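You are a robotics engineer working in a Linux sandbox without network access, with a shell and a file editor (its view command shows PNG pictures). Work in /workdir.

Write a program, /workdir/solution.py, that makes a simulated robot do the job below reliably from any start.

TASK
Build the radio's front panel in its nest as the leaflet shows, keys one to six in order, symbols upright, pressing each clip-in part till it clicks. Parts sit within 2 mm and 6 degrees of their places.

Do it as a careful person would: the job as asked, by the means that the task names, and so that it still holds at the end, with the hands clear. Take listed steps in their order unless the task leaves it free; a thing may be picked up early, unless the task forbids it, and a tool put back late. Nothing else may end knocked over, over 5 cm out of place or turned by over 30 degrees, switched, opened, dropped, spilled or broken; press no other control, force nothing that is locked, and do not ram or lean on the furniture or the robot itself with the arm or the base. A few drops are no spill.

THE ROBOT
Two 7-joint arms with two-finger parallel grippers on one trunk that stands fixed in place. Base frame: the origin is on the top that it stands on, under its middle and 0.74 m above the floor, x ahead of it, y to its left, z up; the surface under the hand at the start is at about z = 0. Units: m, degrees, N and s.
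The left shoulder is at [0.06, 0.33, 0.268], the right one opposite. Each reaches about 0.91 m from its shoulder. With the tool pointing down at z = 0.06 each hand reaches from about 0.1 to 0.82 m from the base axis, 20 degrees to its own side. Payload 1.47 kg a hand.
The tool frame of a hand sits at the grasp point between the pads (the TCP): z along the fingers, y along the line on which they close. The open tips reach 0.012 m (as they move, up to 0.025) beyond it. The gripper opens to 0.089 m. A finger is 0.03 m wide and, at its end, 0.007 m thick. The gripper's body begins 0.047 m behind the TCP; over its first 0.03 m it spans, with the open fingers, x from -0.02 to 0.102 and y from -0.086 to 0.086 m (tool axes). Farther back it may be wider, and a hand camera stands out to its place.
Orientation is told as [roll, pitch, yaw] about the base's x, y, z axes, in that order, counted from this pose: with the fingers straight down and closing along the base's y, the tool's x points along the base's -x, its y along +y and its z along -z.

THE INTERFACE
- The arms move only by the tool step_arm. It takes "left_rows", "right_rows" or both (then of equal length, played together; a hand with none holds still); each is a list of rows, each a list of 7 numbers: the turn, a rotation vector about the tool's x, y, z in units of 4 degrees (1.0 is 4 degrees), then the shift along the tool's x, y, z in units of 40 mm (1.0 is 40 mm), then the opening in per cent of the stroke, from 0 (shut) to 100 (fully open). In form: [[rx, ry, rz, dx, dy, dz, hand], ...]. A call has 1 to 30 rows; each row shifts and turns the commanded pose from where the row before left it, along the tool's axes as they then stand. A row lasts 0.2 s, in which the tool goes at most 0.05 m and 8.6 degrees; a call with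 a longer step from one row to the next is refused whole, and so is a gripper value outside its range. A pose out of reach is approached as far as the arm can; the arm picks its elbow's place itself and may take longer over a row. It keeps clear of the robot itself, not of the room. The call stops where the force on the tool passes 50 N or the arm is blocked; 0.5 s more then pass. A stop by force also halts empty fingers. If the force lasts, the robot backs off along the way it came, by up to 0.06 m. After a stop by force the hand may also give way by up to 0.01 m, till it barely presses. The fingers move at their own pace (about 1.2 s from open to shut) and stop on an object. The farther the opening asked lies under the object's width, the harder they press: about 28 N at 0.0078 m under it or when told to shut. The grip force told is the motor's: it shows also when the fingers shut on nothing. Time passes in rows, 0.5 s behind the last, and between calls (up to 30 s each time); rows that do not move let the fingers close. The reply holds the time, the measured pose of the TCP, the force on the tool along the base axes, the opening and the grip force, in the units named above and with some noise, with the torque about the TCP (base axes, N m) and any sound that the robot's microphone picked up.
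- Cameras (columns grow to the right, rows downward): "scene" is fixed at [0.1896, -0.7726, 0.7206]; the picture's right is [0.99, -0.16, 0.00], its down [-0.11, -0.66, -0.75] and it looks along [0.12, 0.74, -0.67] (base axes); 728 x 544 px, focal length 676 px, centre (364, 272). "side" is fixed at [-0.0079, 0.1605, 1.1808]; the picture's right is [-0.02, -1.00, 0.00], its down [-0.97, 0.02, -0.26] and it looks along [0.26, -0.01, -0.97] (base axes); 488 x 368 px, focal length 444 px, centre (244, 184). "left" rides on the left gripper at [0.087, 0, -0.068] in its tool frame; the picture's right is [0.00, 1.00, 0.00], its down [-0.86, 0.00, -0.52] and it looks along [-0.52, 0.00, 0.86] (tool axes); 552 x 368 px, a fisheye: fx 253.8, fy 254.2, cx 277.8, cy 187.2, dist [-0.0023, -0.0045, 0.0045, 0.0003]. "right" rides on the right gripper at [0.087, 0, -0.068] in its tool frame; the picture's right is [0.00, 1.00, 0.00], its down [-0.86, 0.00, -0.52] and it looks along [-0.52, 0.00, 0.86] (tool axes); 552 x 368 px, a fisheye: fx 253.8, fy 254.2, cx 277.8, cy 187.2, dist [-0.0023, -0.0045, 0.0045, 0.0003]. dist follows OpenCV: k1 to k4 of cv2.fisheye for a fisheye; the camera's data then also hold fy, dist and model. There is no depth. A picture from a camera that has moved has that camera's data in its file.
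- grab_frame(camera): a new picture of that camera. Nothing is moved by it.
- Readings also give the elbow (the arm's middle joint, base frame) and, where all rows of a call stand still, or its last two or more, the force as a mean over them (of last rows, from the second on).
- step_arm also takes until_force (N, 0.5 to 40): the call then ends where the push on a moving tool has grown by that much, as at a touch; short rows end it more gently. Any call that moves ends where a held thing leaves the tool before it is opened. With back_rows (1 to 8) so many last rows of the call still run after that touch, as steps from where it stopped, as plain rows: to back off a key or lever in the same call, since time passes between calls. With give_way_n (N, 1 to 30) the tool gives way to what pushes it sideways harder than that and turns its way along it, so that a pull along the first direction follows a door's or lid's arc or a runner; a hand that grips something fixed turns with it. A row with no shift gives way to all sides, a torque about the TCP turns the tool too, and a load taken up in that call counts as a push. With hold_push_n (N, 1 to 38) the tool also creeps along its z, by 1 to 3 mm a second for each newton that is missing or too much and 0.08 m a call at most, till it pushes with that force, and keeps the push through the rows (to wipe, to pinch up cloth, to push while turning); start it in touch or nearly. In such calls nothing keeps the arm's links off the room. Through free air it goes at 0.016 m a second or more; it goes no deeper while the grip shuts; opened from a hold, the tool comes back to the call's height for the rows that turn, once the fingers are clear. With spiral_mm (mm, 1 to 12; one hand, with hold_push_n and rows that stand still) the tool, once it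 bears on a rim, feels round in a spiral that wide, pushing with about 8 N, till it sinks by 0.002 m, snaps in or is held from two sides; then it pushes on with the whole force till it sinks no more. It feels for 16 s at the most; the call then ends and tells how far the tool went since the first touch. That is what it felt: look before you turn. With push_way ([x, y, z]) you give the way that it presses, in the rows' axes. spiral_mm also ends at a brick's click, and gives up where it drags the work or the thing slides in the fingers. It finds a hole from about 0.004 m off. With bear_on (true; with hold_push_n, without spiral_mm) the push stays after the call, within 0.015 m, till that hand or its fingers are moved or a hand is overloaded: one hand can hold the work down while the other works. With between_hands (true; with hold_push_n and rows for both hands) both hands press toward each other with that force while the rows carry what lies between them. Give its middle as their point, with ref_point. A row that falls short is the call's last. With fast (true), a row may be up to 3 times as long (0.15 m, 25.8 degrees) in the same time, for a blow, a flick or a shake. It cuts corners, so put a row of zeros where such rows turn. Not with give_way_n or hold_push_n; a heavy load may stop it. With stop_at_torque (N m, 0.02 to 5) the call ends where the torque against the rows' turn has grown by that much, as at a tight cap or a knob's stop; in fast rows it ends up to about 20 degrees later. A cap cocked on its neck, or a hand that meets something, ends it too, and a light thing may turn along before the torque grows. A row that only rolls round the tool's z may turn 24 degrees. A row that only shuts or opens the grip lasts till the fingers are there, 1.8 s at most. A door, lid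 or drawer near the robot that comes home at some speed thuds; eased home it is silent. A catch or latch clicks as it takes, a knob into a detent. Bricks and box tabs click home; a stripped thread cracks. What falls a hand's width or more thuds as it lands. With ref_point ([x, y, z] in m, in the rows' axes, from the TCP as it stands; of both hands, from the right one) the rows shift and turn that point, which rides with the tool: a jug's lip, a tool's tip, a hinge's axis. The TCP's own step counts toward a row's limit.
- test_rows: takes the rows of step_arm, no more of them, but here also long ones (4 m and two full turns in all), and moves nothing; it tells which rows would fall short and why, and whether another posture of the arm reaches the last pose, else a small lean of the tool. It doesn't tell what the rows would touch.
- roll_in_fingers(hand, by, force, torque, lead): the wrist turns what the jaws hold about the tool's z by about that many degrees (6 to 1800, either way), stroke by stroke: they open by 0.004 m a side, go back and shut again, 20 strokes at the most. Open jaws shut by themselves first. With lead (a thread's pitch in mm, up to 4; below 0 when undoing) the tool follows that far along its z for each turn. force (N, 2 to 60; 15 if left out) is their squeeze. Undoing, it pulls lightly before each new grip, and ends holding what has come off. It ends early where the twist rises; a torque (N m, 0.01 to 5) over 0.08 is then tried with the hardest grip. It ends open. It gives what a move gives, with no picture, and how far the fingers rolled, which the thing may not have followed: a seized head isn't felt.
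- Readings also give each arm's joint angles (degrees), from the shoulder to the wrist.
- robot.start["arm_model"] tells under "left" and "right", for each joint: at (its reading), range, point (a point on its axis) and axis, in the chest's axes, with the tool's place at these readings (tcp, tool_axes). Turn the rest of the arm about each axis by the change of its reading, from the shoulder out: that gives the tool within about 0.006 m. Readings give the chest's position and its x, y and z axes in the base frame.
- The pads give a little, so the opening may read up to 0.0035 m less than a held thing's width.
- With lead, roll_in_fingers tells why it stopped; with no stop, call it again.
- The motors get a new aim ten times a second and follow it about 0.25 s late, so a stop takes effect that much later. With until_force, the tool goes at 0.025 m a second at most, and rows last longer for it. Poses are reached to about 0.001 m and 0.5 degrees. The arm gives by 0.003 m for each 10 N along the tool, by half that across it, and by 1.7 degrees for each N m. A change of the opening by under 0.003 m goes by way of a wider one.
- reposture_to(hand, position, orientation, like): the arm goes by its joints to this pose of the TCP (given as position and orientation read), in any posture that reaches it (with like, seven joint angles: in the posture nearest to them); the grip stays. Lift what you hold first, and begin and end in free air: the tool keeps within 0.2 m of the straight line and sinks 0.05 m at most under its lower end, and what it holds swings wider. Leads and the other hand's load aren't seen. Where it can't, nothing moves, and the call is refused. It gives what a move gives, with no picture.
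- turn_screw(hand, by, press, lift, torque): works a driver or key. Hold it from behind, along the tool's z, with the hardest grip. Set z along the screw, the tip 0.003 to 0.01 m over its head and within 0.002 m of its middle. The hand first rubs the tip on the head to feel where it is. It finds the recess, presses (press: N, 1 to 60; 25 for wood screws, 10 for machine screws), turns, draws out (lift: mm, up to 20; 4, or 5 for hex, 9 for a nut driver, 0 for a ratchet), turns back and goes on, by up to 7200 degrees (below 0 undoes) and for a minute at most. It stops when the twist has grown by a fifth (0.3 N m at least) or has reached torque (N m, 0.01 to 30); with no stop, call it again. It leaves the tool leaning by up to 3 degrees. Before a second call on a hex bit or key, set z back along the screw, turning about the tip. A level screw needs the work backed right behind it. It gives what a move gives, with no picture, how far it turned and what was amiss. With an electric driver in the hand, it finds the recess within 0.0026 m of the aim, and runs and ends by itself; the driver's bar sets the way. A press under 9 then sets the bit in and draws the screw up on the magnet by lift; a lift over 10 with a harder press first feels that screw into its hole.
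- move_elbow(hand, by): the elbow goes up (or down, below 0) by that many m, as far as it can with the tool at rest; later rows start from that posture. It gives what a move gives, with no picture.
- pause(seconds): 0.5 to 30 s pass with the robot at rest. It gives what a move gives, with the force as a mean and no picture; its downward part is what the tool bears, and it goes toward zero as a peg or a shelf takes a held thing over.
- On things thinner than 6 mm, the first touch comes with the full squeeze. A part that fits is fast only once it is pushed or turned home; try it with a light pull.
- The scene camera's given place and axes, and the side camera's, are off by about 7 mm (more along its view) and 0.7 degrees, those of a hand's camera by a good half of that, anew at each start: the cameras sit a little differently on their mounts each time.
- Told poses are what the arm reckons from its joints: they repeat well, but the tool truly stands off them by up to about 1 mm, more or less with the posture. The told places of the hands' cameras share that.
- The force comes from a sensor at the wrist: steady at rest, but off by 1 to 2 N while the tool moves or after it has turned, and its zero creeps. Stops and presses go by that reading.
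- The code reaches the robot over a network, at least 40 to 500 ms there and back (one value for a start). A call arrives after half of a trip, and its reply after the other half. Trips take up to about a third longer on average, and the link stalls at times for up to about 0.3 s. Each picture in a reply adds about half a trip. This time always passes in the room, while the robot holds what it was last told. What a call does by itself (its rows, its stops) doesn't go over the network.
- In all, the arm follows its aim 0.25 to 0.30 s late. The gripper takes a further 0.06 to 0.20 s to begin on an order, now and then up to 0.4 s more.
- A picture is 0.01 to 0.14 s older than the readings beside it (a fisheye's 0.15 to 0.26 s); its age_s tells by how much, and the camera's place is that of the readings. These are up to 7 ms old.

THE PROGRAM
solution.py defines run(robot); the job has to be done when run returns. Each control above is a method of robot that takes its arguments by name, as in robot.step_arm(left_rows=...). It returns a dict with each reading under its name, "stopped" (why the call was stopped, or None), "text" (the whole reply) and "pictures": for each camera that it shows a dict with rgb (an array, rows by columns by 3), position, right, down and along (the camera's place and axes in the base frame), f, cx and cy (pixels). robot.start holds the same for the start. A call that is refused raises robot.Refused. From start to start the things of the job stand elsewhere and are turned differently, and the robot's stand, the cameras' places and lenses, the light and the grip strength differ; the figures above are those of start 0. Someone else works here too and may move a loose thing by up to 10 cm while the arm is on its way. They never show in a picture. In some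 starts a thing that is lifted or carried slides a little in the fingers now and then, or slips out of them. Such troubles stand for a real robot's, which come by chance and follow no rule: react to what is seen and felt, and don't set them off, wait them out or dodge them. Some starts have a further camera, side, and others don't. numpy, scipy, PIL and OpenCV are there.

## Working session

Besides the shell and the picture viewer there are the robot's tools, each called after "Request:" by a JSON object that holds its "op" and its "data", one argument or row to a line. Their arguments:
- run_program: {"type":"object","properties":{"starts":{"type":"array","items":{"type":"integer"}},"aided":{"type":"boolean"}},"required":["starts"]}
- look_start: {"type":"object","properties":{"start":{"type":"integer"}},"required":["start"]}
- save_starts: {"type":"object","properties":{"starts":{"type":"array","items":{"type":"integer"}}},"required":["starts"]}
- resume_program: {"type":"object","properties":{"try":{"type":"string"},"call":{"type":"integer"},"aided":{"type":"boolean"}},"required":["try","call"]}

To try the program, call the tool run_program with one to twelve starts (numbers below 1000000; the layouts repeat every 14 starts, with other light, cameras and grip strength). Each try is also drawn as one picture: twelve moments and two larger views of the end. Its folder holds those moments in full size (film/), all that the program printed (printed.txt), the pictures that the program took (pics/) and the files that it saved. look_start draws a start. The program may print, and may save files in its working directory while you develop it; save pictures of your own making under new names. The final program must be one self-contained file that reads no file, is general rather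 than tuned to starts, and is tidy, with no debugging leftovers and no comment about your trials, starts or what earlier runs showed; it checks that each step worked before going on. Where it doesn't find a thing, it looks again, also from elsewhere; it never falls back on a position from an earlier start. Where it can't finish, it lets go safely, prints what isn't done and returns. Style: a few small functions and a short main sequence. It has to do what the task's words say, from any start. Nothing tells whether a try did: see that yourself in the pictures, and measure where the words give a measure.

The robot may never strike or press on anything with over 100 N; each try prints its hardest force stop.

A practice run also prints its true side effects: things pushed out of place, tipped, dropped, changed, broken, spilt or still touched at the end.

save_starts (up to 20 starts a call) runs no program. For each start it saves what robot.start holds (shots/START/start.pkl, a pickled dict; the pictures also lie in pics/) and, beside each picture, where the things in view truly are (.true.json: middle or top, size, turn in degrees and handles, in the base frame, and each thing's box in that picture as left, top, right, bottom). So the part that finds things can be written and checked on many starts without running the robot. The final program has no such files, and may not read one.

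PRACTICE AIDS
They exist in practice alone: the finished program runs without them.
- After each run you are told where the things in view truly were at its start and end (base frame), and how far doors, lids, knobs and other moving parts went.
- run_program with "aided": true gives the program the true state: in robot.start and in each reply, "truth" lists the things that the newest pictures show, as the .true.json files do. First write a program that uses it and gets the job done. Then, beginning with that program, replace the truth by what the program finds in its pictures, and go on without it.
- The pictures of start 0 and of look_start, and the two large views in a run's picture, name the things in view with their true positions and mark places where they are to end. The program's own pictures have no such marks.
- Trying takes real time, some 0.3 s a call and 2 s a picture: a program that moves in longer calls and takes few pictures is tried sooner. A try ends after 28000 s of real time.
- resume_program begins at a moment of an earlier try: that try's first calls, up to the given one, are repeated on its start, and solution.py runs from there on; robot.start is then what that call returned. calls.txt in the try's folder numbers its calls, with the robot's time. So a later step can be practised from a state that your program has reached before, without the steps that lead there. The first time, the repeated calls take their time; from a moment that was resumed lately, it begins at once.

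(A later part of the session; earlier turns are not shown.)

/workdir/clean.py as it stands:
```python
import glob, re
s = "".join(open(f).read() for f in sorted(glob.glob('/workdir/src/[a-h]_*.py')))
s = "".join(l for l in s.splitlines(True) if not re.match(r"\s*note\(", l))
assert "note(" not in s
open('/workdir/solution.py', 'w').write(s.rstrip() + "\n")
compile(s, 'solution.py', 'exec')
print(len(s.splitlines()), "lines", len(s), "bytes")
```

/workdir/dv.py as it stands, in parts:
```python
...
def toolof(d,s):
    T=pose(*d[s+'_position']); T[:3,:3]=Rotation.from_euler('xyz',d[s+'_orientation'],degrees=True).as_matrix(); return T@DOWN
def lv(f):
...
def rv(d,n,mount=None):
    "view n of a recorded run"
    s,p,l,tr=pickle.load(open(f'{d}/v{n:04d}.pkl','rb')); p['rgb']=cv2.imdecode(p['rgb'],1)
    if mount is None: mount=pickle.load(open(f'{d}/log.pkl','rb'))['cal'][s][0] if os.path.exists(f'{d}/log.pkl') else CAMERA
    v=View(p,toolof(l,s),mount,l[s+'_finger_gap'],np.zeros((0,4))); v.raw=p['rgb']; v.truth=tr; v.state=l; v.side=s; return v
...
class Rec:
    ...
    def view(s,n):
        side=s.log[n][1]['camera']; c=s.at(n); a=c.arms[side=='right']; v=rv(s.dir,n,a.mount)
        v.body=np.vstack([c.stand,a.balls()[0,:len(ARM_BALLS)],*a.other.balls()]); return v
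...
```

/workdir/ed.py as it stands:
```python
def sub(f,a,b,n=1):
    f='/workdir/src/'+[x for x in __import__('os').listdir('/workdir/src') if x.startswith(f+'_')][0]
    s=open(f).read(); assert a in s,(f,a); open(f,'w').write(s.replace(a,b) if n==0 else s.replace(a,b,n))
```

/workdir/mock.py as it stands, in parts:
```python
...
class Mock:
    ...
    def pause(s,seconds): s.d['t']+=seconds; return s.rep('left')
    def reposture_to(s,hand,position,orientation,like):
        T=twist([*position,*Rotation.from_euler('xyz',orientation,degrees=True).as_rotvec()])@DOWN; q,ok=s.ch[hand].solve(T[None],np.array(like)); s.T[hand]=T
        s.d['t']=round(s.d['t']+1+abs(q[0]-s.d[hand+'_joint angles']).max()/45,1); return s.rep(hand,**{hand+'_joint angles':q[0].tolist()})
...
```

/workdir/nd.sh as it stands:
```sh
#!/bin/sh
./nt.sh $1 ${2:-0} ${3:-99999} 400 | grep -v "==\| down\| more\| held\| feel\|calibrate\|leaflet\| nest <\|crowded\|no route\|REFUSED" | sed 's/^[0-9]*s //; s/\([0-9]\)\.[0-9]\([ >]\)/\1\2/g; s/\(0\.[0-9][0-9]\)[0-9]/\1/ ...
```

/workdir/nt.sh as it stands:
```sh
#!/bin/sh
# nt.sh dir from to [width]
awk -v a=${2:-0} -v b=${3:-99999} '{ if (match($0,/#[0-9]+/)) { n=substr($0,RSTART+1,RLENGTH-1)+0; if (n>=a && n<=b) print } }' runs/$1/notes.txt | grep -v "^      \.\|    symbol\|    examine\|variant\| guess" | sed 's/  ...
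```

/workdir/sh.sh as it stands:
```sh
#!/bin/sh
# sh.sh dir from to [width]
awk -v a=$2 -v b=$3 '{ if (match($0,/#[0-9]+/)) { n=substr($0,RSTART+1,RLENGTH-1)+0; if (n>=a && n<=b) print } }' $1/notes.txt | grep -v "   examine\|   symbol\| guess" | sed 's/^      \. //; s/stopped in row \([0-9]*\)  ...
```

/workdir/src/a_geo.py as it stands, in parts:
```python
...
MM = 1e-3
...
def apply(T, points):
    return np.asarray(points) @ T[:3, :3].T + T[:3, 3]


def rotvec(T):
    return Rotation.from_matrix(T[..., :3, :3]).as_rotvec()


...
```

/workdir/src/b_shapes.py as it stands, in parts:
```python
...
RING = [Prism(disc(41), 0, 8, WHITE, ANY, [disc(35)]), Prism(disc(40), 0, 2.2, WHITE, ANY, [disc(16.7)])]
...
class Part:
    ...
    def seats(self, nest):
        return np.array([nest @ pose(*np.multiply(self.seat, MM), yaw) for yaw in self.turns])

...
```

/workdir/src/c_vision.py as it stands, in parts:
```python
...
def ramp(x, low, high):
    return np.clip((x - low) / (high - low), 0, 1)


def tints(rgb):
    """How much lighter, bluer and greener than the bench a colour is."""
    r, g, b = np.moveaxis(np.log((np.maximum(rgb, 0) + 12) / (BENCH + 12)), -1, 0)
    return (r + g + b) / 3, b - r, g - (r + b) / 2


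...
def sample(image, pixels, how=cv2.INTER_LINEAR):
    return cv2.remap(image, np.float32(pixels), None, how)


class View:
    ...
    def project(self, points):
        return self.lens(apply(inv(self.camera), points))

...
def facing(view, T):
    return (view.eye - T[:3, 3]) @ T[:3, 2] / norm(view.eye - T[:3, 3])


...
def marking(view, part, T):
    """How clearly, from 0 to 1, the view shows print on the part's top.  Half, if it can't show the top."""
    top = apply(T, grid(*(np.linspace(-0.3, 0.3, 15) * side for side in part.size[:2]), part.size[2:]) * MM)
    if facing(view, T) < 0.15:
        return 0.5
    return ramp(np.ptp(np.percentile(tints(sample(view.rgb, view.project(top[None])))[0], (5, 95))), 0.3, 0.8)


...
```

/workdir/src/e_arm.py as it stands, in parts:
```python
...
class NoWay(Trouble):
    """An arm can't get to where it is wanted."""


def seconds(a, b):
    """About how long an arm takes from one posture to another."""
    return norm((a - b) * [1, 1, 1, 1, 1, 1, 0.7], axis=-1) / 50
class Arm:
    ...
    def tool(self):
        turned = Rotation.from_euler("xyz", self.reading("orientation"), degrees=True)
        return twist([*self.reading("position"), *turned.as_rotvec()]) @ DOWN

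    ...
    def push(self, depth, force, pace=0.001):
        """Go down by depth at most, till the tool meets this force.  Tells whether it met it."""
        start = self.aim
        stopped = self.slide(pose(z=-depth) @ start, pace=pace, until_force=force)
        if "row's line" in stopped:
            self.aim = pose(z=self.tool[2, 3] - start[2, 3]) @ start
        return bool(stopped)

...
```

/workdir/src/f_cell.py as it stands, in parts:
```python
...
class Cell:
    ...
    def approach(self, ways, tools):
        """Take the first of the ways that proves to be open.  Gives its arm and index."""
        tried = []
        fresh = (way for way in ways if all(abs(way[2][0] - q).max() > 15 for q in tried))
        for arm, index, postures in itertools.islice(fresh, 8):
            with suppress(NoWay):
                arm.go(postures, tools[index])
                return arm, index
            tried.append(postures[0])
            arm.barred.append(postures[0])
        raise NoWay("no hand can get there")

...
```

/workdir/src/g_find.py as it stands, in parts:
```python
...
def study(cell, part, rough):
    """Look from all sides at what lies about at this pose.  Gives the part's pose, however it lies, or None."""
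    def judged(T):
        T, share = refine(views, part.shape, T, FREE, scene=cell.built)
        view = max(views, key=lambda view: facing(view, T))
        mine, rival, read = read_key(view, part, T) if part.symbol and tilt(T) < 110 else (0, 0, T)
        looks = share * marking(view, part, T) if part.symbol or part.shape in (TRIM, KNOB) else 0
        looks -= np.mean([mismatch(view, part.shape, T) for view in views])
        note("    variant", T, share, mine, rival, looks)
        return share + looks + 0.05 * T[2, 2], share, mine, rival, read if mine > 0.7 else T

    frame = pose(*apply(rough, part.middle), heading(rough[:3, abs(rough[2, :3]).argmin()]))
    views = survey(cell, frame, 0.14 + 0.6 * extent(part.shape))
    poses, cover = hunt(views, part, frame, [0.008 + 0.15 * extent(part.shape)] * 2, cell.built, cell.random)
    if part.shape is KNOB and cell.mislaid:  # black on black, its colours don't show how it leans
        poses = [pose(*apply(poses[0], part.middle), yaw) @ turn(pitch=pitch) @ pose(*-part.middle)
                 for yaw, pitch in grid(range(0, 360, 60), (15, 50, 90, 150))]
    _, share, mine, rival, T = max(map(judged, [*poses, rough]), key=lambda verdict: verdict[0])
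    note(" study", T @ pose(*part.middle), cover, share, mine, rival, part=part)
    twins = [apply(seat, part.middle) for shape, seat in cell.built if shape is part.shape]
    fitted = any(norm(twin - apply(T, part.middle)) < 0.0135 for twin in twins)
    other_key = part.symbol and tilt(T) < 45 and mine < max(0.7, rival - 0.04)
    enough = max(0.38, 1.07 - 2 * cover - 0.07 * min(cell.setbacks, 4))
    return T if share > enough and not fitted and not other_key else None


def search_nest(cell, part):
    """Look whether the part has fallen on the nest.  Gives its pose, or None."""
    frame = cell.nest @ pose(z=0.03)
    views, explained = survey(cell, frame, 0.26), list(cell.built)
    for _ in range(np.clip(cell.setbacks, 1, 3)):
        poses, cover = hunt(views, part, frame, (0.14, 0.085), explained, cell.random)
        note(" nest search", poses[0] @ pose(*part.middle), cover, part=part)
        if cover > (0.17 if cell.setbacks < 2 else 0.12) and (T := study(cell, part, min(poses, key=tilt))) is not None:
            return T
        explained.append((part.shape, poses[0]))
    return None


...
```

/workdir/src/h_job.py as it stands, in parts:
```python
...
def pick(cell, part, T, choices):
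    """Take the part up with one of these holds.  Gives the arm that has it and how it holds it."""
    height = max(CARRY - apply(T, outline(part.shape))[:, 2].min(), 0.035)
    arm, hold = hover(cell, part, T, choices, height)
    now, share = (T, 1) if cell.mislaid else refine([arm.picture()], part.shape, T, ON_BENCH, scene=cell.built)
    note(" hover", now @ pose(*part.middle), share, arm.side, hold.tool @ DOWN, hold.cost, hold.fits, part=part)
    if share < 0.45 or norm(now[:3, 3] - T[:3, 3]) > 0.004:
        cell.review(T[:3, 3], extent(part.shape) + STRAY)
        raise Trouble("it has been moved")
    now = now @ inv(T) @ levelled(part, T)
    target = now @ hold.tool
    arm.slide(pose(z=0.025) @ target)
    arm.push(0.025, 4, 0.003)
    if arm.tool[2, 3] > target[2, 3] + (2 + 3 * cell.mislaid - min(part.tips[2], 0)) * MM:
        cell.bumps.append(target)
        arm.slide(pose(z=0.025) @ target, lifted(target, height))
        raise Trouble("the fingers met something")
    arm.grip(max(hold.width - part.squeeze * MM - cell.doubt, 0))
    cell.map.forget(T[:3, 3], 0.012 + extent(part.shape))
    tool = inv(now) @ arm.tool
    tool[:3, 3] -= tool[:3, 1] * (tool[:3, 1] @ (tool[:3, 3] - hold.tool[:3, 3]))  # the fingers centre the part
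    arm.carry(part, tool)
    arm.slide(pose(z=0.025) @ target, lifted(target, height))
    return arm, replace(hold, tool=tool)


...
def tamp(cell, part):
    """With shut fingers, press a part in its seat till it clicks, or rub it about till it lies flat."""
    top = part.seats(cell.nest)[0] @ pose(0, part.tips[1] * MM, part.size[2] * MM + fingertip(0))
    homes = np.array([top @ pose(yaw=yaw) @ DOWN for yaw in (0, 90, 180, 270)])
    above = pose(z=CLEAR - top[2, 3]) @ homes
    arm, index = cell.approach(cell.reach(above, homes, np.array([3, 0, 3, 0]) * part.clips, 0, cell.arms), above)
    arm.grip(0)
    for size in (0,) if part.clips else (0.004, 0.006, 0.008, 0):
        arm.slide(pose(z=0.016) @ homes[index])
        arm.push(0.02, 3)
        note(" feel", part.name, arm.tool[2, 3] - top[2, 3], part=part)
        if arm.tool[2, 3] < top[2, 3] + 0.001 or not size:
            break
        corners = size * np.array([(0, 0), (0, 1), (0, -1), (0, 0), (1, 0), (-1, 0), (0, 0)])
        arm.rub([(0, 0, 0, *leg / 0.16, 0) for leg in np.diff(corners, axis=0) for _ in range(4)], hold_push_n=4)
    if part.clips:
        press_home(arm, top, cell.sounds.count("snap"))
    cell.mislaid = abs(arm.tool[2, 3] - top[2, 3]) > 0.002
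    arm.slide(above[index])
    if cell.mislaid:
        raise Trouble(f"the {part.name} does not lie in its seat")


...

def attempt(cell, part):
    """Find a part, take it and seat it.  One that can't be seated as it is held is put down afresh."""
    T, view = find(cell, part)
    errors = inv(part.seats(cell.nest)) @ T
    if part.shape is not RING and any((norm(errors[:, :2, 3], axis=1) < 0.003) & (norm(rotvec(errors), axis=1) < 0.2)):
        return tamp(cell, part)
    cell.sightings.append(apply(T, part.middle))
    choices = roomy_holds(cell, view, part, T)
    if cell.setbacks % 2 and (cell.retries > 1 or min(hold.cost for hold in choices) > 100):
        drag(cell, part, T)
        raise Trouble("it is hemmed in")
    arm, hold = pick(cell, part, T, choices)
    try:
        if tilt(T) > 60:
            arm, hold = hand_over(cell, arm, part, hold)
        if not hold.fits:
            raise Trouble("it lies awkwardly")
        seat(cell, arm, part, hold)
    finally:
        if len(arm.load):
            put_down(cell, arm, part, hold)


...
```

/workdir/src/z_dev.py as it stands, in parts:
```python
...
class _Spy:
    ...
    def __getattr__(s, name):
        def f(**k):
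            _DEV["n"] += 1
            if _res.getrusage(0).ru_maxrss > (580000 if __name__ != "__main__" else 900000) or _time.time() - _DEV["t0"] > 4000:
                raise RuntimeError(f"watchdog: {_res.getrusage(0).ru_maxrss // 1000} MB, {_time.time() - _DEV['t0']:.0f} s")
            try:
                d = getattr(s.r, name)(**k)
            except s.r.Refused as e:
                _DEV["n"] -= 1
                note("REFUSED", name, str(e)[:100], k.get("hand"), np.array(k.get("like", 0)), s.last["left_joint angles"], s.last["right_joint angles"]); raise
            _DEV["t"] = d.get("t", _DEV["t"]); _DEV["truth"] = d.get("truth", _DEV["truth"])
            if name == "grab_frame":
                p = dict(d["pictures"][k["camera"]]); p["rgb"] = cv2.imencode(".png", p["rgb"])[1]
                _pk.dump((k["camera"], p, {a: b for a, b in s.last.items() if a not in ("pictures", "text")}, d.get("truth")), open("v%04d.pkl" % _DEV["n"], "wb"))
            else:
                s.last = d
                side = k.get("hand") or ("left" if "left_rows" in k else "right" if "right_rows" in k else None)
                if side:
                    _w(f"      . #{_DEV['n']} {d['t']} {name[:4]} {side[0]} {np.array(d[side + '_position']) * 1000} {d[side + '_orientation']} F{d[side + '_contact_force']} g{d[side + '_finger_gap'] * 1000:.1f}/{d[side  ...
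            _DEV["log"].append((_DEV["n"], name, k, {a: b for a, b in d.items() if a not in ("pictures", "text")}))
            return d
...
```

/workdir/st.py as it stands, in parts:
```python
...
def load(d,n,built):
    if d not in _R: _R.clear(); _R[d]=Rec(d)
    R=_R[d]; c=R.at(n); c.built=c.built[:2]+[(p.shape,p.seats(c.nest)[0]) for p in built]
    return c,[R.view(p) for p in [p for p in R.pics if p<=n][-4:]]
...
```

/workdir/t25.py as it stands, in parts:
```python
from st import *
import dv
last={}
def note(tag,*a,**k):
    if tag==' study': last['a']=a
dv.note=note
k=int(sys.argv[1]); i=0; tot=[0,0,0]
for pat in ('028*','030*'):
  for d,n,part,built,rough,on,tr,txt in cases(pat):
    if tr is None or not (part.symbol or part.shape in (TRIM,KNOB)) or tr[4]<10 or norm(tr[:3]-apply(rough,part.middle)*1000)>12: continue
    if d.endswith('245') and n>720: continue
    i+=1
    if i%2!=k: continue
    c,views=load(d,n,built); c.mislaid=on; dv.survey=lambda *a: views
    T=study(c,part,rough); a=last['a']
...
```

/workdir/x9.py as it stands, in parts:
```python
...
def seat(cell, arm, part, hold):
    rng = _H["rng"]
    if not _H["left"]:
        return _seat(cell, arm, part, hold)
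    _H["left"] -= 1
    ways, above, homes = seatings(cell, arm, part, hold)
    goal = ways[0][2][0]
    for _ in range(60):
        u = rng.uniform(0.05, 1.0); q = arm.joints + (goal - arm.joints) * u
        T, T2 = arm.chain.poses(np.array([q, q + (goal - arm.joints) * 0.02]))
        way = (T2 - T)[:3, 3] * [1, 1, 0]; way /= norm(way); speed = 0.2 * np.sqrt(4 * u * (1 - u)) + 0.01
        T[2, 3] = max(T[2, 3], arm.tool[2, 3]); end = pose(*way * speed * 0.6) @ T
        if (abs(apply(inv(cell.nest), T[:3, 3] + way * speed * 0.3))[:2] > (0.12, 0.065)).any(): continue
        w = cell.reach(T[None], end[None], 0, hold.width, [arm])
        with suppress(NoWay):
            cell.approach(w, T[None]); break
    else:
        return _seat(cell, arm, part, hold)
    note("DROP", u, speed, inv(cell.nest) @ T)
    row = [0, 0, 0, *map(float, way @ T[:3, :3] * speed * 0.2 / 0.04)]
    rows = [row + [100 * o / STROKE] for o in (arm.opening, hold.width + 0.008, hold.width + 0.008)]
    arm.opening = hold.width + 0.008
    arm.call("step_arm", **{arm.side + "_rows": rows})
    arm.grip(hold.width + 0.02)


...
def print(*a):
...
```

View /workdir/v/a.png

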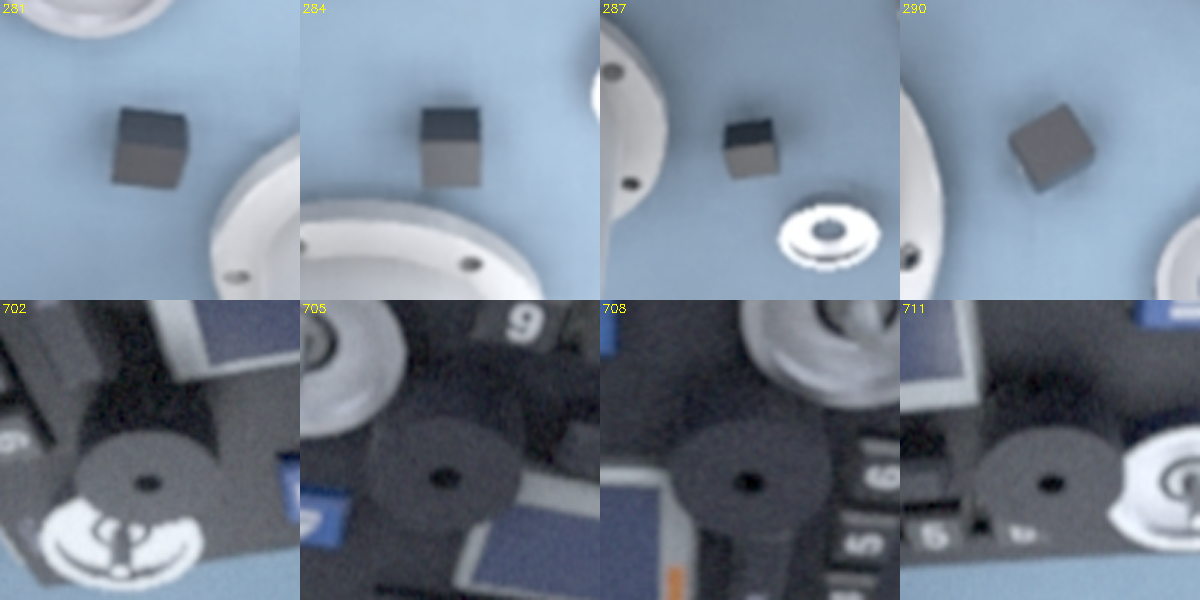

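```bash
cd /workdir && ./sh.sh runs/032_start270 291 293 | cut -c1-200; python3 - <<'E'
from dv import *
L=pickle.load(open('runs/032_start270/log.pkl','rb'))
for n,a,k,r in L['log']:
    if 291<=n<=297 and a in('reposture_to','step_arm'):
        print(n,a,np.array(k.get('position',0))*1000,np.array(k.get('orientation',0)), np.array(k['left_rows'])[:,:6].sum(0)*[4,4,4,40,40,40] if 'left_rows' in k else '', r['left_joint angles'], r['stopped'], [x for x in r if not x.startswith(('left','right','chest'))])
# how far do repostures end from what was asked?
E=[]
for d in sorted(glob.glob('runs/03[0-2]*')):
    for n,a,k,r in pickle.load(open(d+'/log.pkl','rb'))['log']:
        if a=='reposture_to':
            e=norm(np.subtract(k['position'],r[k['hand']+'_position']))*1000; E.append(e)
            if e>2.5: print(d,n,round(e,1),r['stopped'])
print(len(E),np.percentile(E,[50,90,99,99.9]))
E
```

```text
#291 591.3 repo l [174.6 258.  103.5] [0.4, -29.5, 160.0] F[0.6, 1.3, 2.0] g29.6/0.0  
#292 592.7 step l [174.6 258.  103.5] [0.4, -29.5, 160.0] F[0.4, 0.9, 2.0] g25.5/0.0  
291 reposture_to [174.35 257.78 103.42] [  0.41 -29.47 160.05]  [29.8, -31.0, -3.7, 166.6, 2.1, 73.6, 6.1] None ['stopped', 't', 'truth']
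292 step_arm 0 0 [0. 0. 0. 0. 0. 0.] [29.8, -31.0, -3.7, 166.6, 2.1, 73.6, 6.1] None ['stopped', 't', 'truth']
295 step_arm 0 0 [-0.29  0.   -0.51 -0.72 -0.28 54.71] [29.9, -28.3, -3.4, 173.8, 2.9, 64.0, 6.0] None ['stopped', 't', 'truth']
296 step_arm 0 0 [-0.   -0.   -0.   12.3  -0.15 21.77] [30.3, -21.1, -3.6, 174.6, 3.6, 55.8, 5.2] None ['stopped', 't', 'truth']
297 step_arm 0 0 [ -0.    -0.    -0.   -12.3    0.15 -76.07] [29.0, -31.1, -3.2, 165.7, 2.3, 74.7, 6.1] None ['stopped', 't', 'truth']
runs/032_start279 487 121.7 stopped (right hand): the held thing left the tool; the commanded pose is now the measured one
4976 [0.57 1.02 1.69 2.24]
```

```bash
cd /workdir && python3 - <<'E'
from ed import sub
sub('h','    arm.push(0.025, 4, 0.003)\n','    arm.push(max(0.025, arm.tool[2, 3] - target[2, 3] - MM), 4, 0.003)\n')
sub('c','''    if facing(view, T) < 0.15:
        return 0.5
    return ramp(np.ptp(np.percentile(tints(sample(view.rgb, view.project(top[None])))[0], (5, 95))), 0.3, 0.8)
''','''    contrast = np.ptp(np.percentile(tints(sample(view.rgb, view.project(top[None])))[0], (5, 95)))
    return 0.5 + (ramp(contrast, 0.3, 0.8) - 0.5) * ramp(facing(view, T), 0.15, 0.45)
''')
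sub('g','1.07 - 2 * cover - 0.07 * min(cell.setbacks, 4)','1.11 - 2 * cover - 0.11 * min(cell.setbacks, 4)')
sub('g','(0.17 if cell.setbacks < 2 else 0.12)','(0.17 if cell.setbacks < 2 else 0.1)')
sub('e','''    """An arm can't get to where it is wanted."""
''','''    """An arm can't get to where it is wanted."""

    def __str__(self):
        return "no hand can get there"
''')
sub('f','raise NoWay("no hand can get there")','raise NoWay')
sub('h','''    for size in (0,) if part.clips else (0.004, 0.006, 0.008, 0):
''','''    for along, across in [(0, 0)] if part.clips else [(4, 4), (9, 6), (17, 8), (0, 0)]:
''')
sub('h','or not size:','or not along:')
sub('h','''        corners = size * np.array([(0, 0), (0, 1), (0, -1), (0, 0), (1, 0), (-1, 0), (0, 0)])
''','''        corners = MM * np.array([(0, 0), (0, across), (0, -across), (0, 0), (along, 0), (-along, 0), (0, 0)])
        corners = corners @ (inv(top) @ homes[index])[:2, :2]
''')
sub('h','''    errors = inv(part.seats(cell.nest)) @ T
    if part.shape is not RING and any((norm(errors[:, :2, 3], axis=1) < 0.003) & (norm(rotvec(errors), axis=1) < 0.2)):
        return tamp(cell, part)
    cell.sightings.append(apply(T, part.middle))
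''','''    cell.sightings.append(apply(T, part.middle))
    if nearly_home(cell, part, T) and cell.retries % 3 < 2:
        return tamp(cell, part)
''')
sub('h','''def attempt(cell, part):''','''def nearly_home(cell, part, T):
    """Whether the part lies so near its seat that pressing or rubbing it will do."""
    errors = inv(part.seats(cell.nest)) @ T
    near = norm(errors[:, :2, 3] / ((0.015, 0.007) if part.fall else 0.003), axis=1) < 1
    return part.shape is not RING and any(near & (norm(rotvec(errors), axis=1) < 0.2))


def attempt(cell, part):''')
E
./nd.sh 032_start270 35 110 150 | grep "hover\|!!\|study\|DROP\|put down\|done"; grep -h "TRUE" runs/032_start270/notes.txt | grep " done" | head -1
```

```text
#53 study <388 -199 11|-0 0 -86> 0.92 0.63 0 0 T[ 390 -199 12] -87 0
#57 hover <389 -198 11|-0 0 -87> 0.84 right <-0 0 20 | 0 0 -0> 2.941 True T[ 390 -199 12] -87 0
#62 DROP 0.85 0.15 <49 54 98|179 0 -178>
#64 !! it is not in the fingers T[287 170 30] -82 180
#90 study <286 169 29|0 -0 -81> 0.79 0.70 0 0 T[287 170 30] -82 180
#95 hover <286 169 29|0 -0 -81> 1 right <0 0 22 | 0 0 -0> 8.866 True T[287 170 30] -82 180
#110 done T[303 170 22] -90 180
199s #110  done   TRUE [303. 170.  22.] -90.0 180
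```

```bash
cd /workdir && sed -i "s/for pat in ('028\*','030\*'):/for pat in ('030*','031*','032*'):/; s/part.shape in (TRIM,KNOB))/part.shape in (TRIM,))/" t25.py && (timeout 560 python3 t25.py 0 > /tmp/o1 & timeout 560 python3 t25.py 1 > /tmp/o2; wait; cat /tmp/o1 /tmp/o2 | cut -c1-120)
```

```text
253 701 slot trim False 90.0 old 168 new 168 0.69 0.97 True
255 400 key 4 True 42.0 old 2 new 80 0.82 0.38 False
255 533 key 4 True 40.0 old 10 new 91 0.86 0.44 True
255 790 key 4 True 48.0 old 81 new 78 0.85 0.52 True
260 227 key 1 True 180.0 old 94 new 98 0.79 0.45 True
263 334 key 6 True 66.0 old 82 new 81 0.79 0.48 True
[37 29 31]
240 390 slot trim True 45.0 old 24 new 60 0.68 0.92 True
240 462 slot trim False 90.0 old 178 new 178 0.70 0.77 True
255 497 key 4 True 42.0 old 91 new 99 0.82 0.42 True
255 756 key 4 True 40.0 old 88 new 99 0.84 0.43 True
[38 34 34]
```

```bash
cd /workdir && python3 mock.py 13 2>&1 | tail -4 && python3 clean.py && python3 -m pyflakes solution.py 2>&1 | head; md5sum solution.py
```

```text
left ring: no hand can get there
right ring: no hand can get there
The front panel is built.
dev: robot time 456.6 real 112 cpu 128 MB 373
1547 lines 79256 bytes
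python3.13: No module named pyflakes
f6cc186f28af50a4cb368451d2c8a791  solution.py
```

Request:
{"op": "run_program", "data": {
  "starts": [280,281,282,283,284,285,286]
}}

```text
start 280: the program ran to its end; ended at 808 s after 363 calls; force stops 0; side effects: none; picture: runs/034_start280/film.png
truly, at the start (base frame, m): white light guide middle [0.39, -0.192, 0.012], turned -108.0 degrees; silver knob ring middle [0.168, 0.331, 0.004], turned -47.0 degrees; silver knob ring middle [0.135, 0.424, 0.004], turned -3.0 degrees; display middle [0.408, 0.137, 0.007], turned 68.0 degrees; number one key middle [0.149, -0.005, 0.01], turned -47.0 degrees; number two key middle [0.434, 0.045, 0.01], turned -74.0 degrees; number three key middle [0.205, -0.154, 0.01], turned -109.0 degrees; number four key middle [0.2, 0.01, 0.01], turned -120.0 degrees; number five key middle [0.291, -0.115, 0.01], turned -72.0 degrees; number six key middle [0.244, -0.078, 0.01], turned -91.0 degrees; red power key middle [0.175, -0.052, 0.01], turned -65.0 degrees; blue eject key middle [0.174, -0.232, 0.01], turned 47.0 degrees; black bezel middle [0.398, 0.531, 0.009], turned 180.0 degrees; silver slot trim middle [0.361, 0.382, 0.006], turned 56.0 degrees; black fascia knob middle [0.156, 0.078, 0.01], turned 6.0 degrees; black fascia knob middle [0.4, -0.369, 0.01], turned -71.0 degrees
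truly, at the end (base frame, m): white light guide middle [0.303, 0.17, 0.022], turned -90.0 degrees; silver knob ring middle [0.255, 0.266, 0.038], turned -80.0 degrees; silver knob ring middle [0.255, 0.073, 0.038], turned -92.0 degrees; display middle [0.303, 0.17, 0.031], turned -90.0 degrees; number one key middle [0.241, 0.225, 0.03], turned -90.0 degrees; number two key middle [0.241, 0.203, 0.03], turned -90.0 degrees; number three key middle [0.241, 0.181, 0.03], turned -90.0 degrees; number four key middle [0.241, 0.159, 0.03], turned -90.0 degrees; number five key middle [0.241, 0.137, 0.03], turned -90.0 degrees; number six key middle [0.241, 0.115, 0.03], turned -90.0 degrees; red power key middle [0.307, 0.262, 0.03], turned -90.0 degrees; blue eject key middle [0.307, 0.078, 0.03], turned -90.0 degrees; black bezel middle [0.287, 0.17, 0.037], turned -90.0 degrees; silver slot trim middle [0.34, 0.17, 0.04], turned 90.0 degrees; black fascia knob middle [0.255, 0.266, 0.048], turned 57.0 degrees; black fascia knob middle [0.255, 0.074, 0.048], turned 11.0 degrees
The front panel is built.

start 281: the program ran to its end; ended at 834 s after 443 calls; force stops 0; side effects: none; picture: runs/034_start281/film.png
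truly, at the start (base frame, m): white light guide middle [0.616, -0.361, 0.012], turned -58.0 degrees; silver knob ring middle [-0.065, -0.116, 0.004], turned 173.0 degrees; silver knob ring middle [0.085, -0.146, 0.004], turned 110.0 degrees; display middle [0.709, -0.264, 0.007], turned 179.0 degrees; number one key middle [0.389, -0.352, 0.01], turned -96.0 degrees; number two key middle [0.426, -0.12, 0.01], turned -76.0 degrees; number three key middle [0.537, -0.275, 0.01], turned -133.0 degrees; number four key middle [0.353, -0.388, 0.01], turned -72.0 degrees; number five key middle [0.42, -0.291, 0.01], turned 37.0 degrees; number six key middle [0.547, -0.23, 0.01], turned -40.0 degrees; red power key middle [0.347, -0.455, 0.01], turned -30.0 degrees; blue eject key middle [0.511, -0.491, 0.01], turned -45.0 degrees; black bezel middle [0.188, 0.206, 0.009], turned 20.0 degrees; silver slot trim middle [0.171, -0.308, 0.006], turned -54.0 degrees; black fascia knob middle [0.478, -0.537, 0.01], turned 165.0 degrees; black fascia knob middle [0.268, -0.392, 0.01], turned -12.0 degrees
truly, at the end (base frame, m): white light guide middle [0.306, -0.161, 0.022], turned -45.0 degrees; silver knob ring middle [0.34, -0.263, 0.038], turned 70.0 degrees; silver knob ring middle [0.205, -0.127, 0.038], turned 122.0 degrees; display middle [0.306, -0.161, 0.031], turned -45.0 degrees; number one key middle [0.223, -0.165, 0.03], turned -45.0 degrees; number two key middle [0.239, -0.181, 0.03], turned -45.0 degrees; number three key middle [0.255, -0.197, 0.03], turned -45.0 degrees; number four key middle [0.27, -0.212, 0.03], turned -45.0 degrees; number five key middle [0.286, -0.228, 0.03], turned -45.0 degrees; number six key middle [0.301, -0.243, 0.03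], turned -45.0 degrees; red power key middle [0.244, -0.093, 0.03], turned -45.0 degrees; blue eject key middle [0.374, -0.223, 0.03], turned -45.0 degrees; black bezel middle [0.295, -0.172, 0.037], turned -45.0 degrees; silver slot trim middle [0.332, -0.134, 0.04], turned -45.0 degrees; black fascia knob middle [0.204, -0.127, 0.048], turned -104.0 degrees; black fascia knob middle [0.34, -0.262, 0.048], turned 34.0 degrees
slot trim: it lies awkwardly
The front panel is built.

start 282: the program ran to its end; ended at 719 s after 402 calls; force stops 0; side effects: none; picture: runs/034_start282/film.png
truly, at the start (base frame, m): white light guide middle [0.4, -0.118, 0.008], turned -89.0 degrees; silver knob ring middle [0.164, 0.352, 0.004], turned -138.0 degrees; silver knob ring middle [0.251, 0.559, 0.004], turned -37.0 degrees; display middle [0.067, -0.109, 0.007], turned 60.0 degrees; number one key middle [0.139, 0.024, 0.01], turned -176.0 degrees; number two key middle [0.331, 0.004, 0.01], turned -98.0 degrees; number three key middle [0.207, -0.082, 0.01], turned -92.0 degrees; number four key middle [0.278, -0.057, 0.01], turned -66.0 degrees; number five key middle [0.348, -0.095, 0.01], turned -93.0 degrees; number six key middle [0.239, -0.105, 0.01], turned -83.0 degrees; red power key middle [0.267, -0.188, 0.01], turned -117.0 degrees; blue eject key middle [0.206, -0.164, 0.01], turned -74.0 degrees; black bezel middle [0.367, 0.465, 0.009], turned -90.0 degrees; silver slot trim middle [0.386, 0.02, 0.006], turned -105.0 degrees; black fascia knob middle [0.512, -0.306, 0.01], turned 180.0 degrees; black fascia knob middle [0.479, -0.122, 0.01], turned 3.0 degrees
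truly, at the end (base frame, m): white light guide middle [0.303, 0.17, 0.022], turned -90.0 degrees; silver knob ring middle [0.255, 0.266, 0.038], turned -162.0 degrees; silver knob ring middle [0.255, 0.074, 0.038], turned 177.0 degrees; display middle [0.303, 0.17, 0.031], turned -90.0 degrees; number one key middle [0.241, 0.225, 0.03], turned -90.0 degrees; number two key middle [0.241, 0.203, 0.03], turned -90.0 degrees; number three key middle [0.241, 0.181, 0.03], turned -90.0 degrees; number four key middle [0.241, 0.159, 0.03], turned -90.0 degrees; number five key middle [0.241, 0.137, 0.03], turned -90.0 degrees; number six key middle [0.241, 0.115, 0.03], turned -90.0 degrees; red power key middle [0.307, 0.262, 0.03], turned -89.0 degrees; blue eject key middle [0.307, 0.078, 0.03], turned -90.0 degrees; black bezel middle [0.287, 0.17, 0.037], turned -90.0 degrees; silver slot trim middle [0.34, 0.17, 0.04], turned 90.0 degrees; black fascia knob middle [0.255, 0.266, 0.048], turned -134.0 degrees; black fascia knob middle [0.255, 0.074, 0.048], turned 20.0 degrees
left ring: it is not in the fingers
The front panel is built.

start 283: the program ran to its end; ended at 964 s after 488 calls; force stops 0; side effects: none; picture: runs/034_start283/film.png
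truly, at the start (base frame, m): white light guide middle [0.371, -0.213, 0.012], turned -91.0 degrees; silver knob ring middle [0.215, 0.478, 0.004], turned 162.0 degrees; silver knob ring middle [0.233, 0.619, 0.004], turned -136.0 degrees; display middle [0.436, 0.058, 0.007], turned -94.0 degrees; number one key middle [0.135, -0.053, 0.01], turned 68.0 degrees; number two key middle [0.329, -0.027, 0.01], turned -99.0 degrees; number three key middle [0.307, -0.153, 0.01], turned 89.0 degrees; number four key middle [0.224, -0.057, 0.01], turned -96.0 degrees; number five key middle [0.144, -0.145, 0.01], turned -84.0 degrees; number six key middle [0.327, -0.095, 0.01], turned -64.0 degrees; red power key middle [0.259, -0.118, 0.01], turned -60.0 degrees; blue eject key middle [0.386, -0.048, 0.01], turned -49.0 degrees; black bezel middle [0.405, 0.502, 0.009], turned -93.0 degrees; silver slot trim middle [0.15, 0.259, 0.006], turned -76.0 degrees; black fascia knob middle [0.374, -0.113, 0.01], turned -27.0 degrees; black fascia knob middle [0.494, -0.121, 0.01], turned 104.0 degrees
truly, at the end (base frame, m): white light guide middle [0.303, 0.17, 0.022], turned -90.0 degrees; silver knob ring middle [0.255, 0.266, 0.038], turned 104.0 degrees; silver knob ring middle [0.255, 0.074, 0.038], turned 136.0 degrees; display middle [0.303, 0.17, 0.031], turned -90.0 degrees; number one key middle [0.241, 0.225, 0.03], turned -90.0 degrees; number two key middle [0.241, 0.203, 0.03], turned -90.0 degrees; number three key middle [0.241, 0.181, 0.03], turned -90.0 degrees; number four key middle [0.241, 0.159, 0.03], turned -90.0 degrees; number five key middle [0.241, 0.137, 0.03], turned -90.0 degrees; number six key middle [0.241, 0.115, 0.03], turned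 -90.0 degrees; red power key middle [0.307, 0.262, 0.03], turned -90.0 degrees; blue eject key middle [0.307, 0.078, 0.03], turned -90.0 degrees; black bezel middle [0.287, 0.17, 0.037], turned -90.0 degrees; silver slot trim middle [0.34, 0.17, 0.04], turned -90.0 degrees; black fascia knob middle [0.255, 0.266, 0.048], turned 8.0 degrees; black fascia knob middle [0.255, 0.074, 0.048], turned 139.0 degrees
key 1: it is not in the fingers
key 1: it is not in the fingers
The front panel is built.

start 284: the program ran to its end; ended at 696 s after 370 calls; force stops 0; side effects: none; picture: runs/034_start284/film.png
truly, at the start (base frame, m): white light guide middle [0.39, -0.199, 0.012], turned -87.0 degrees; silver knob ring middle [0.137, 0.212, 0.004], turned -174.0 degrees; silver knob ring middle [0.426, 0.321, 0.004], turned -35.0 degrees; display middle [0.098, -0.128, 0.007], turned -136.0 degrees; number one key middle [0.179, -0.006, 0.01], turned -161.0 degrees; number two key middle [0.214, -0.003, 0.01], turned -111.0 degrees; number three key middle [0.354, -0.079, 0.01], turned -111.0 degrees; number four key middle [0.142, -0.014, 0.01], turned -58.0 degrees; number five key middle [0.219, -0.143, 0.01], turned -69.0 degrees; number six key middle [0.288, -0.026, 0.01], turned -75.0 degrees; red power key middle [0.204, -0.216, 0.01], turned -108.0 degrees; blue eject key middle [0.306, -0.227, 0.01], turned -99.0 degrees; black bezel middle [0.548, 0.467, 0.009], turned 13.0 degrees; silver slot trim middle [0.284, 0.441, 0.006], turned -168.0 degrees; black fascia knob middle [0.374, -0.029, 0.01], turned 151.0 degrees; black fascia knob middle [0.466, -0.271, 0.01], turned -47.0 degrees
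truly, at the end (base frame, m): white light guide middle [0.303, 0.17, 0.022], turned -90.0 degrees; silver knob ring middle [0.255, 0.074, 0.038], turned 163.0 degrees; silver knob ring middle [0.255, 0.266, 0.038], turned -15.0 degrees; display middle [0.303, 0.17, 0.031], turned -90.0 degrees; number one key middle [0.241, 0.225, 0.03], turned -90.0 degrees; number two key middle [0.241, 0.203, 0.03], turned -90.0 degrees; number three key middle [0.241, 0.181, 0.03], turned -90.0 degrees; number four key middle [0.241, 0.159, 0.03], turned -90.0 degrees; number five key middle [0.241, 0.137, 0.03], turned -90.0 degrees; number six key middle [0.241, 0.115, 0.03], turned -90.0 degrees; red power key middle [0.307, 0.262, 0.03], turned -90.0 degrees; blue eject key middle [0.307, 0.078, 0.03], turned -91.0 degrees; black bezel middle [0.287, 0.17, 0.037], turned -90.0 degrees; silver slot trim middle [0.34, 0.17, 0.04], turned 90.0 degrees; black fascia knob middle [0.255, 0.266, 0.048], turned 172.0 degrees; black fascia knob middle [0.255, 0.074, 0.048], turned 23.0 degrees
The front panel is built.

start 285: the program ran to its end; ended at 736 s after 370 calls; force stops 0; side effects: none; picture: runs/034_start285/film.png
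truly, at the start (base frame, m): white light guide middle [0.394, -0.193, 0.012], turned -91.0 degrees; silver knob ring middle [0.14, 0.263, 0.004], turned -141.0 degrees; silver knob ring middle [0.242, 0.541, 0.004], turned -147.0 degrees; display middle [0.382, -0.075, 0.007], turned 89.0 degrees; number one key middle [0.4, 0.046, 0.01], turned -94.0 degrees; number two key middle [0.219, -0.033, 0.01], turned -84.0 degrees; number three key middle [0.194, -0.12, 0.01], turned -110.0 degrees; number four key middle [0.161, 0.119, 0.01], turned -89.0 degrees; number five key middle [0.235, -0.132, 0.01], turned -95.0 degrees; number six key middle [0.259, -0.019, 0.01], turned -103.0 degrees; red power key middle [0.305, -0.096, 0.01], turned -93.0 degrees; blue eject key middle [0.26, -0.229, 0.01], turned -71.0 degrees; black bezel middle [0.451, 0.414, 0.009], turned 7.0 degrees; silver slot trim middle [0.284, 0.692, 0.006], turned 132.0 degrees; black fascia knob middle [0.244, -0.296, 0.01], turned 149.0 degrees; black fascia knob middle [0.512, -0.277, 0.01], turned 121.0 degrees
truly, at the end (base frame, m): white light guide middle [0.303, 0.17, 0.022], turned -90.0 degrees; silver knob ring middle [0.255, 0.266, 0.038], turned -103.0 degrees; silver knob ring middle [0.256, 0.074, 0.038], turned 92.0 degrees; display middle [0.303, 0.17, 0.031], turned -90.0 degrees; number one key middle [0.241, 0.225, 0.03], turned -90.0 degrees; number two key middle [0.241, 0.203, 0.03], turned -89.0 degrees; number three key middle [0.241, 0.181, 0.03], turned -90.0 degrees; number four key middle [0.241, 0.159, 0.03], turned -90.0 degrees; number five key middle [0.241, 0.137, 0.03], turned -90.0 degrees; number six key middle [0.241, 0.115, 0.03], turned -90.0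 degrees; red power key middle [0.307, 0.262, 0.03], turned -90.0 degrees; blue eject key middle [0.307, 0.078, 0.03], turned -90.0 degrees; black bezel middle [0.287, 0.17, 0.037], turned -90.0 degrees; silver slot trim middle [0.34, 0.17, 0.04], turned 90.0 degrees; black fascia knob middle [0.255, 0.074, 0.048], turned -168.0 degrees; black fascia knob middle [0.255, 0.266, 0.048], turned 177.0 degrees
The front panel is built.

start 286: the program ran to its end; ended at 723 s after 400 calls; force stops 0; side effects: none; picture: runs/034_start286/film.png
truly, at the start (base frame, m): white light guide middle [0.609, -0.3, 0.007], turned -21.0 degrees; silver knob ring middle [0.44, -0.047, 0.004], turned -89.0 degrees; silver knob ring middle [0.112, -0.234, 0.004], turned 83.0 degrees; display middle [0.331, -0.471, 0.007], turned 33.0 degrees; number one key middle [0.517, -0.262, 0.01], turned -121.0 degrees; number two key middle [0.425, -0.35, 0.01], turned -33.0 degrees; number three key middle [0.478, -0.272, 0.01], turned -30.0 degrees; number four key middle [0.254, -0.339, 0.01], turned 36.0 degrees; number five key middle [0.387, -0.408, 0.01], turned -76.0 degrees; number six key middle [0.539, -0.213, 0.01], turned -10.0 degrees; red power key middle [0.568, -0.443, 0.01], turned -24.0 degrees; blue eject key middle [0.458, -0.472, 0.01], turned -61.0 degrees; black bezel middle [0.155, 0.124, 0.009], turned -66.0 degrees; silver slot trim middle [-0.056, -0.095, 0.006], turned 96.0 degrees; black fascia knob middle [0.233, -0.286, 0.01], turned 106.0 degrees; black fascia knob middle [0.551, -0.53, 0.01], turned -168.0 degrees
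truly, at the end (base frame, m): white light guide middle [0.306, -0.161, 0.022], turned -45.0 degrees; silver knob ring middle [0.34, -0.263, 0.038], turned -118.0 degrees; silver knob ring middle [0.204, -0.127, 0.038], turned 89.0 degrees; display middle [0.306, -0.161, 0.031], turned -45.0 degrees; number one key middle [0.223, -0.165, 0.03], turned -45.0 degrees; number two key middle [0.239, -0.181, 0.03], turned -45.0 degrees; number three key middle [0.255, -0.197, 0.03], turned -45.0 degrees; number four key middle [0.27, -0.212, 0.03], turned -45.0 degrees; number five key middle [0.286, -0.228, 0.03], turned -45.0 degrees; number six key middle [0.301, -0.243, 0.03], turned -45.0 degrees; red power key middle [0.244, -0.093, 0.03], turned -45.0 degrees; blue eject key middle [0.374, -0.223, 0.03], turned -45.0 degrees; black bezel middle [0.295, -0.172, 0.037], turned -45.0 degrees; silver slot trim middle [0.332, -0.134, 0.04], turned 135.0 degrees; black fascia knob middle [0.204, -0.127, 0.048], turned 68.0 degrees; black fascia knob middle [0.34, -0.262, 0.048], turned -156.0 degrees
The front panel is built.
```

```bash
cd /workdir && md5sum solution.py && cp solution.py sol_v2.txt && cp -r src src_bak_v2 && ls runs | tail -9
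```

```text
f6cc186f28af50a4cb368451d2c8a791  solution.py
032_start276
032_start279
034_start280
034_start281
034_start282
034_start283
034_start284
034_start285
034_start286
```

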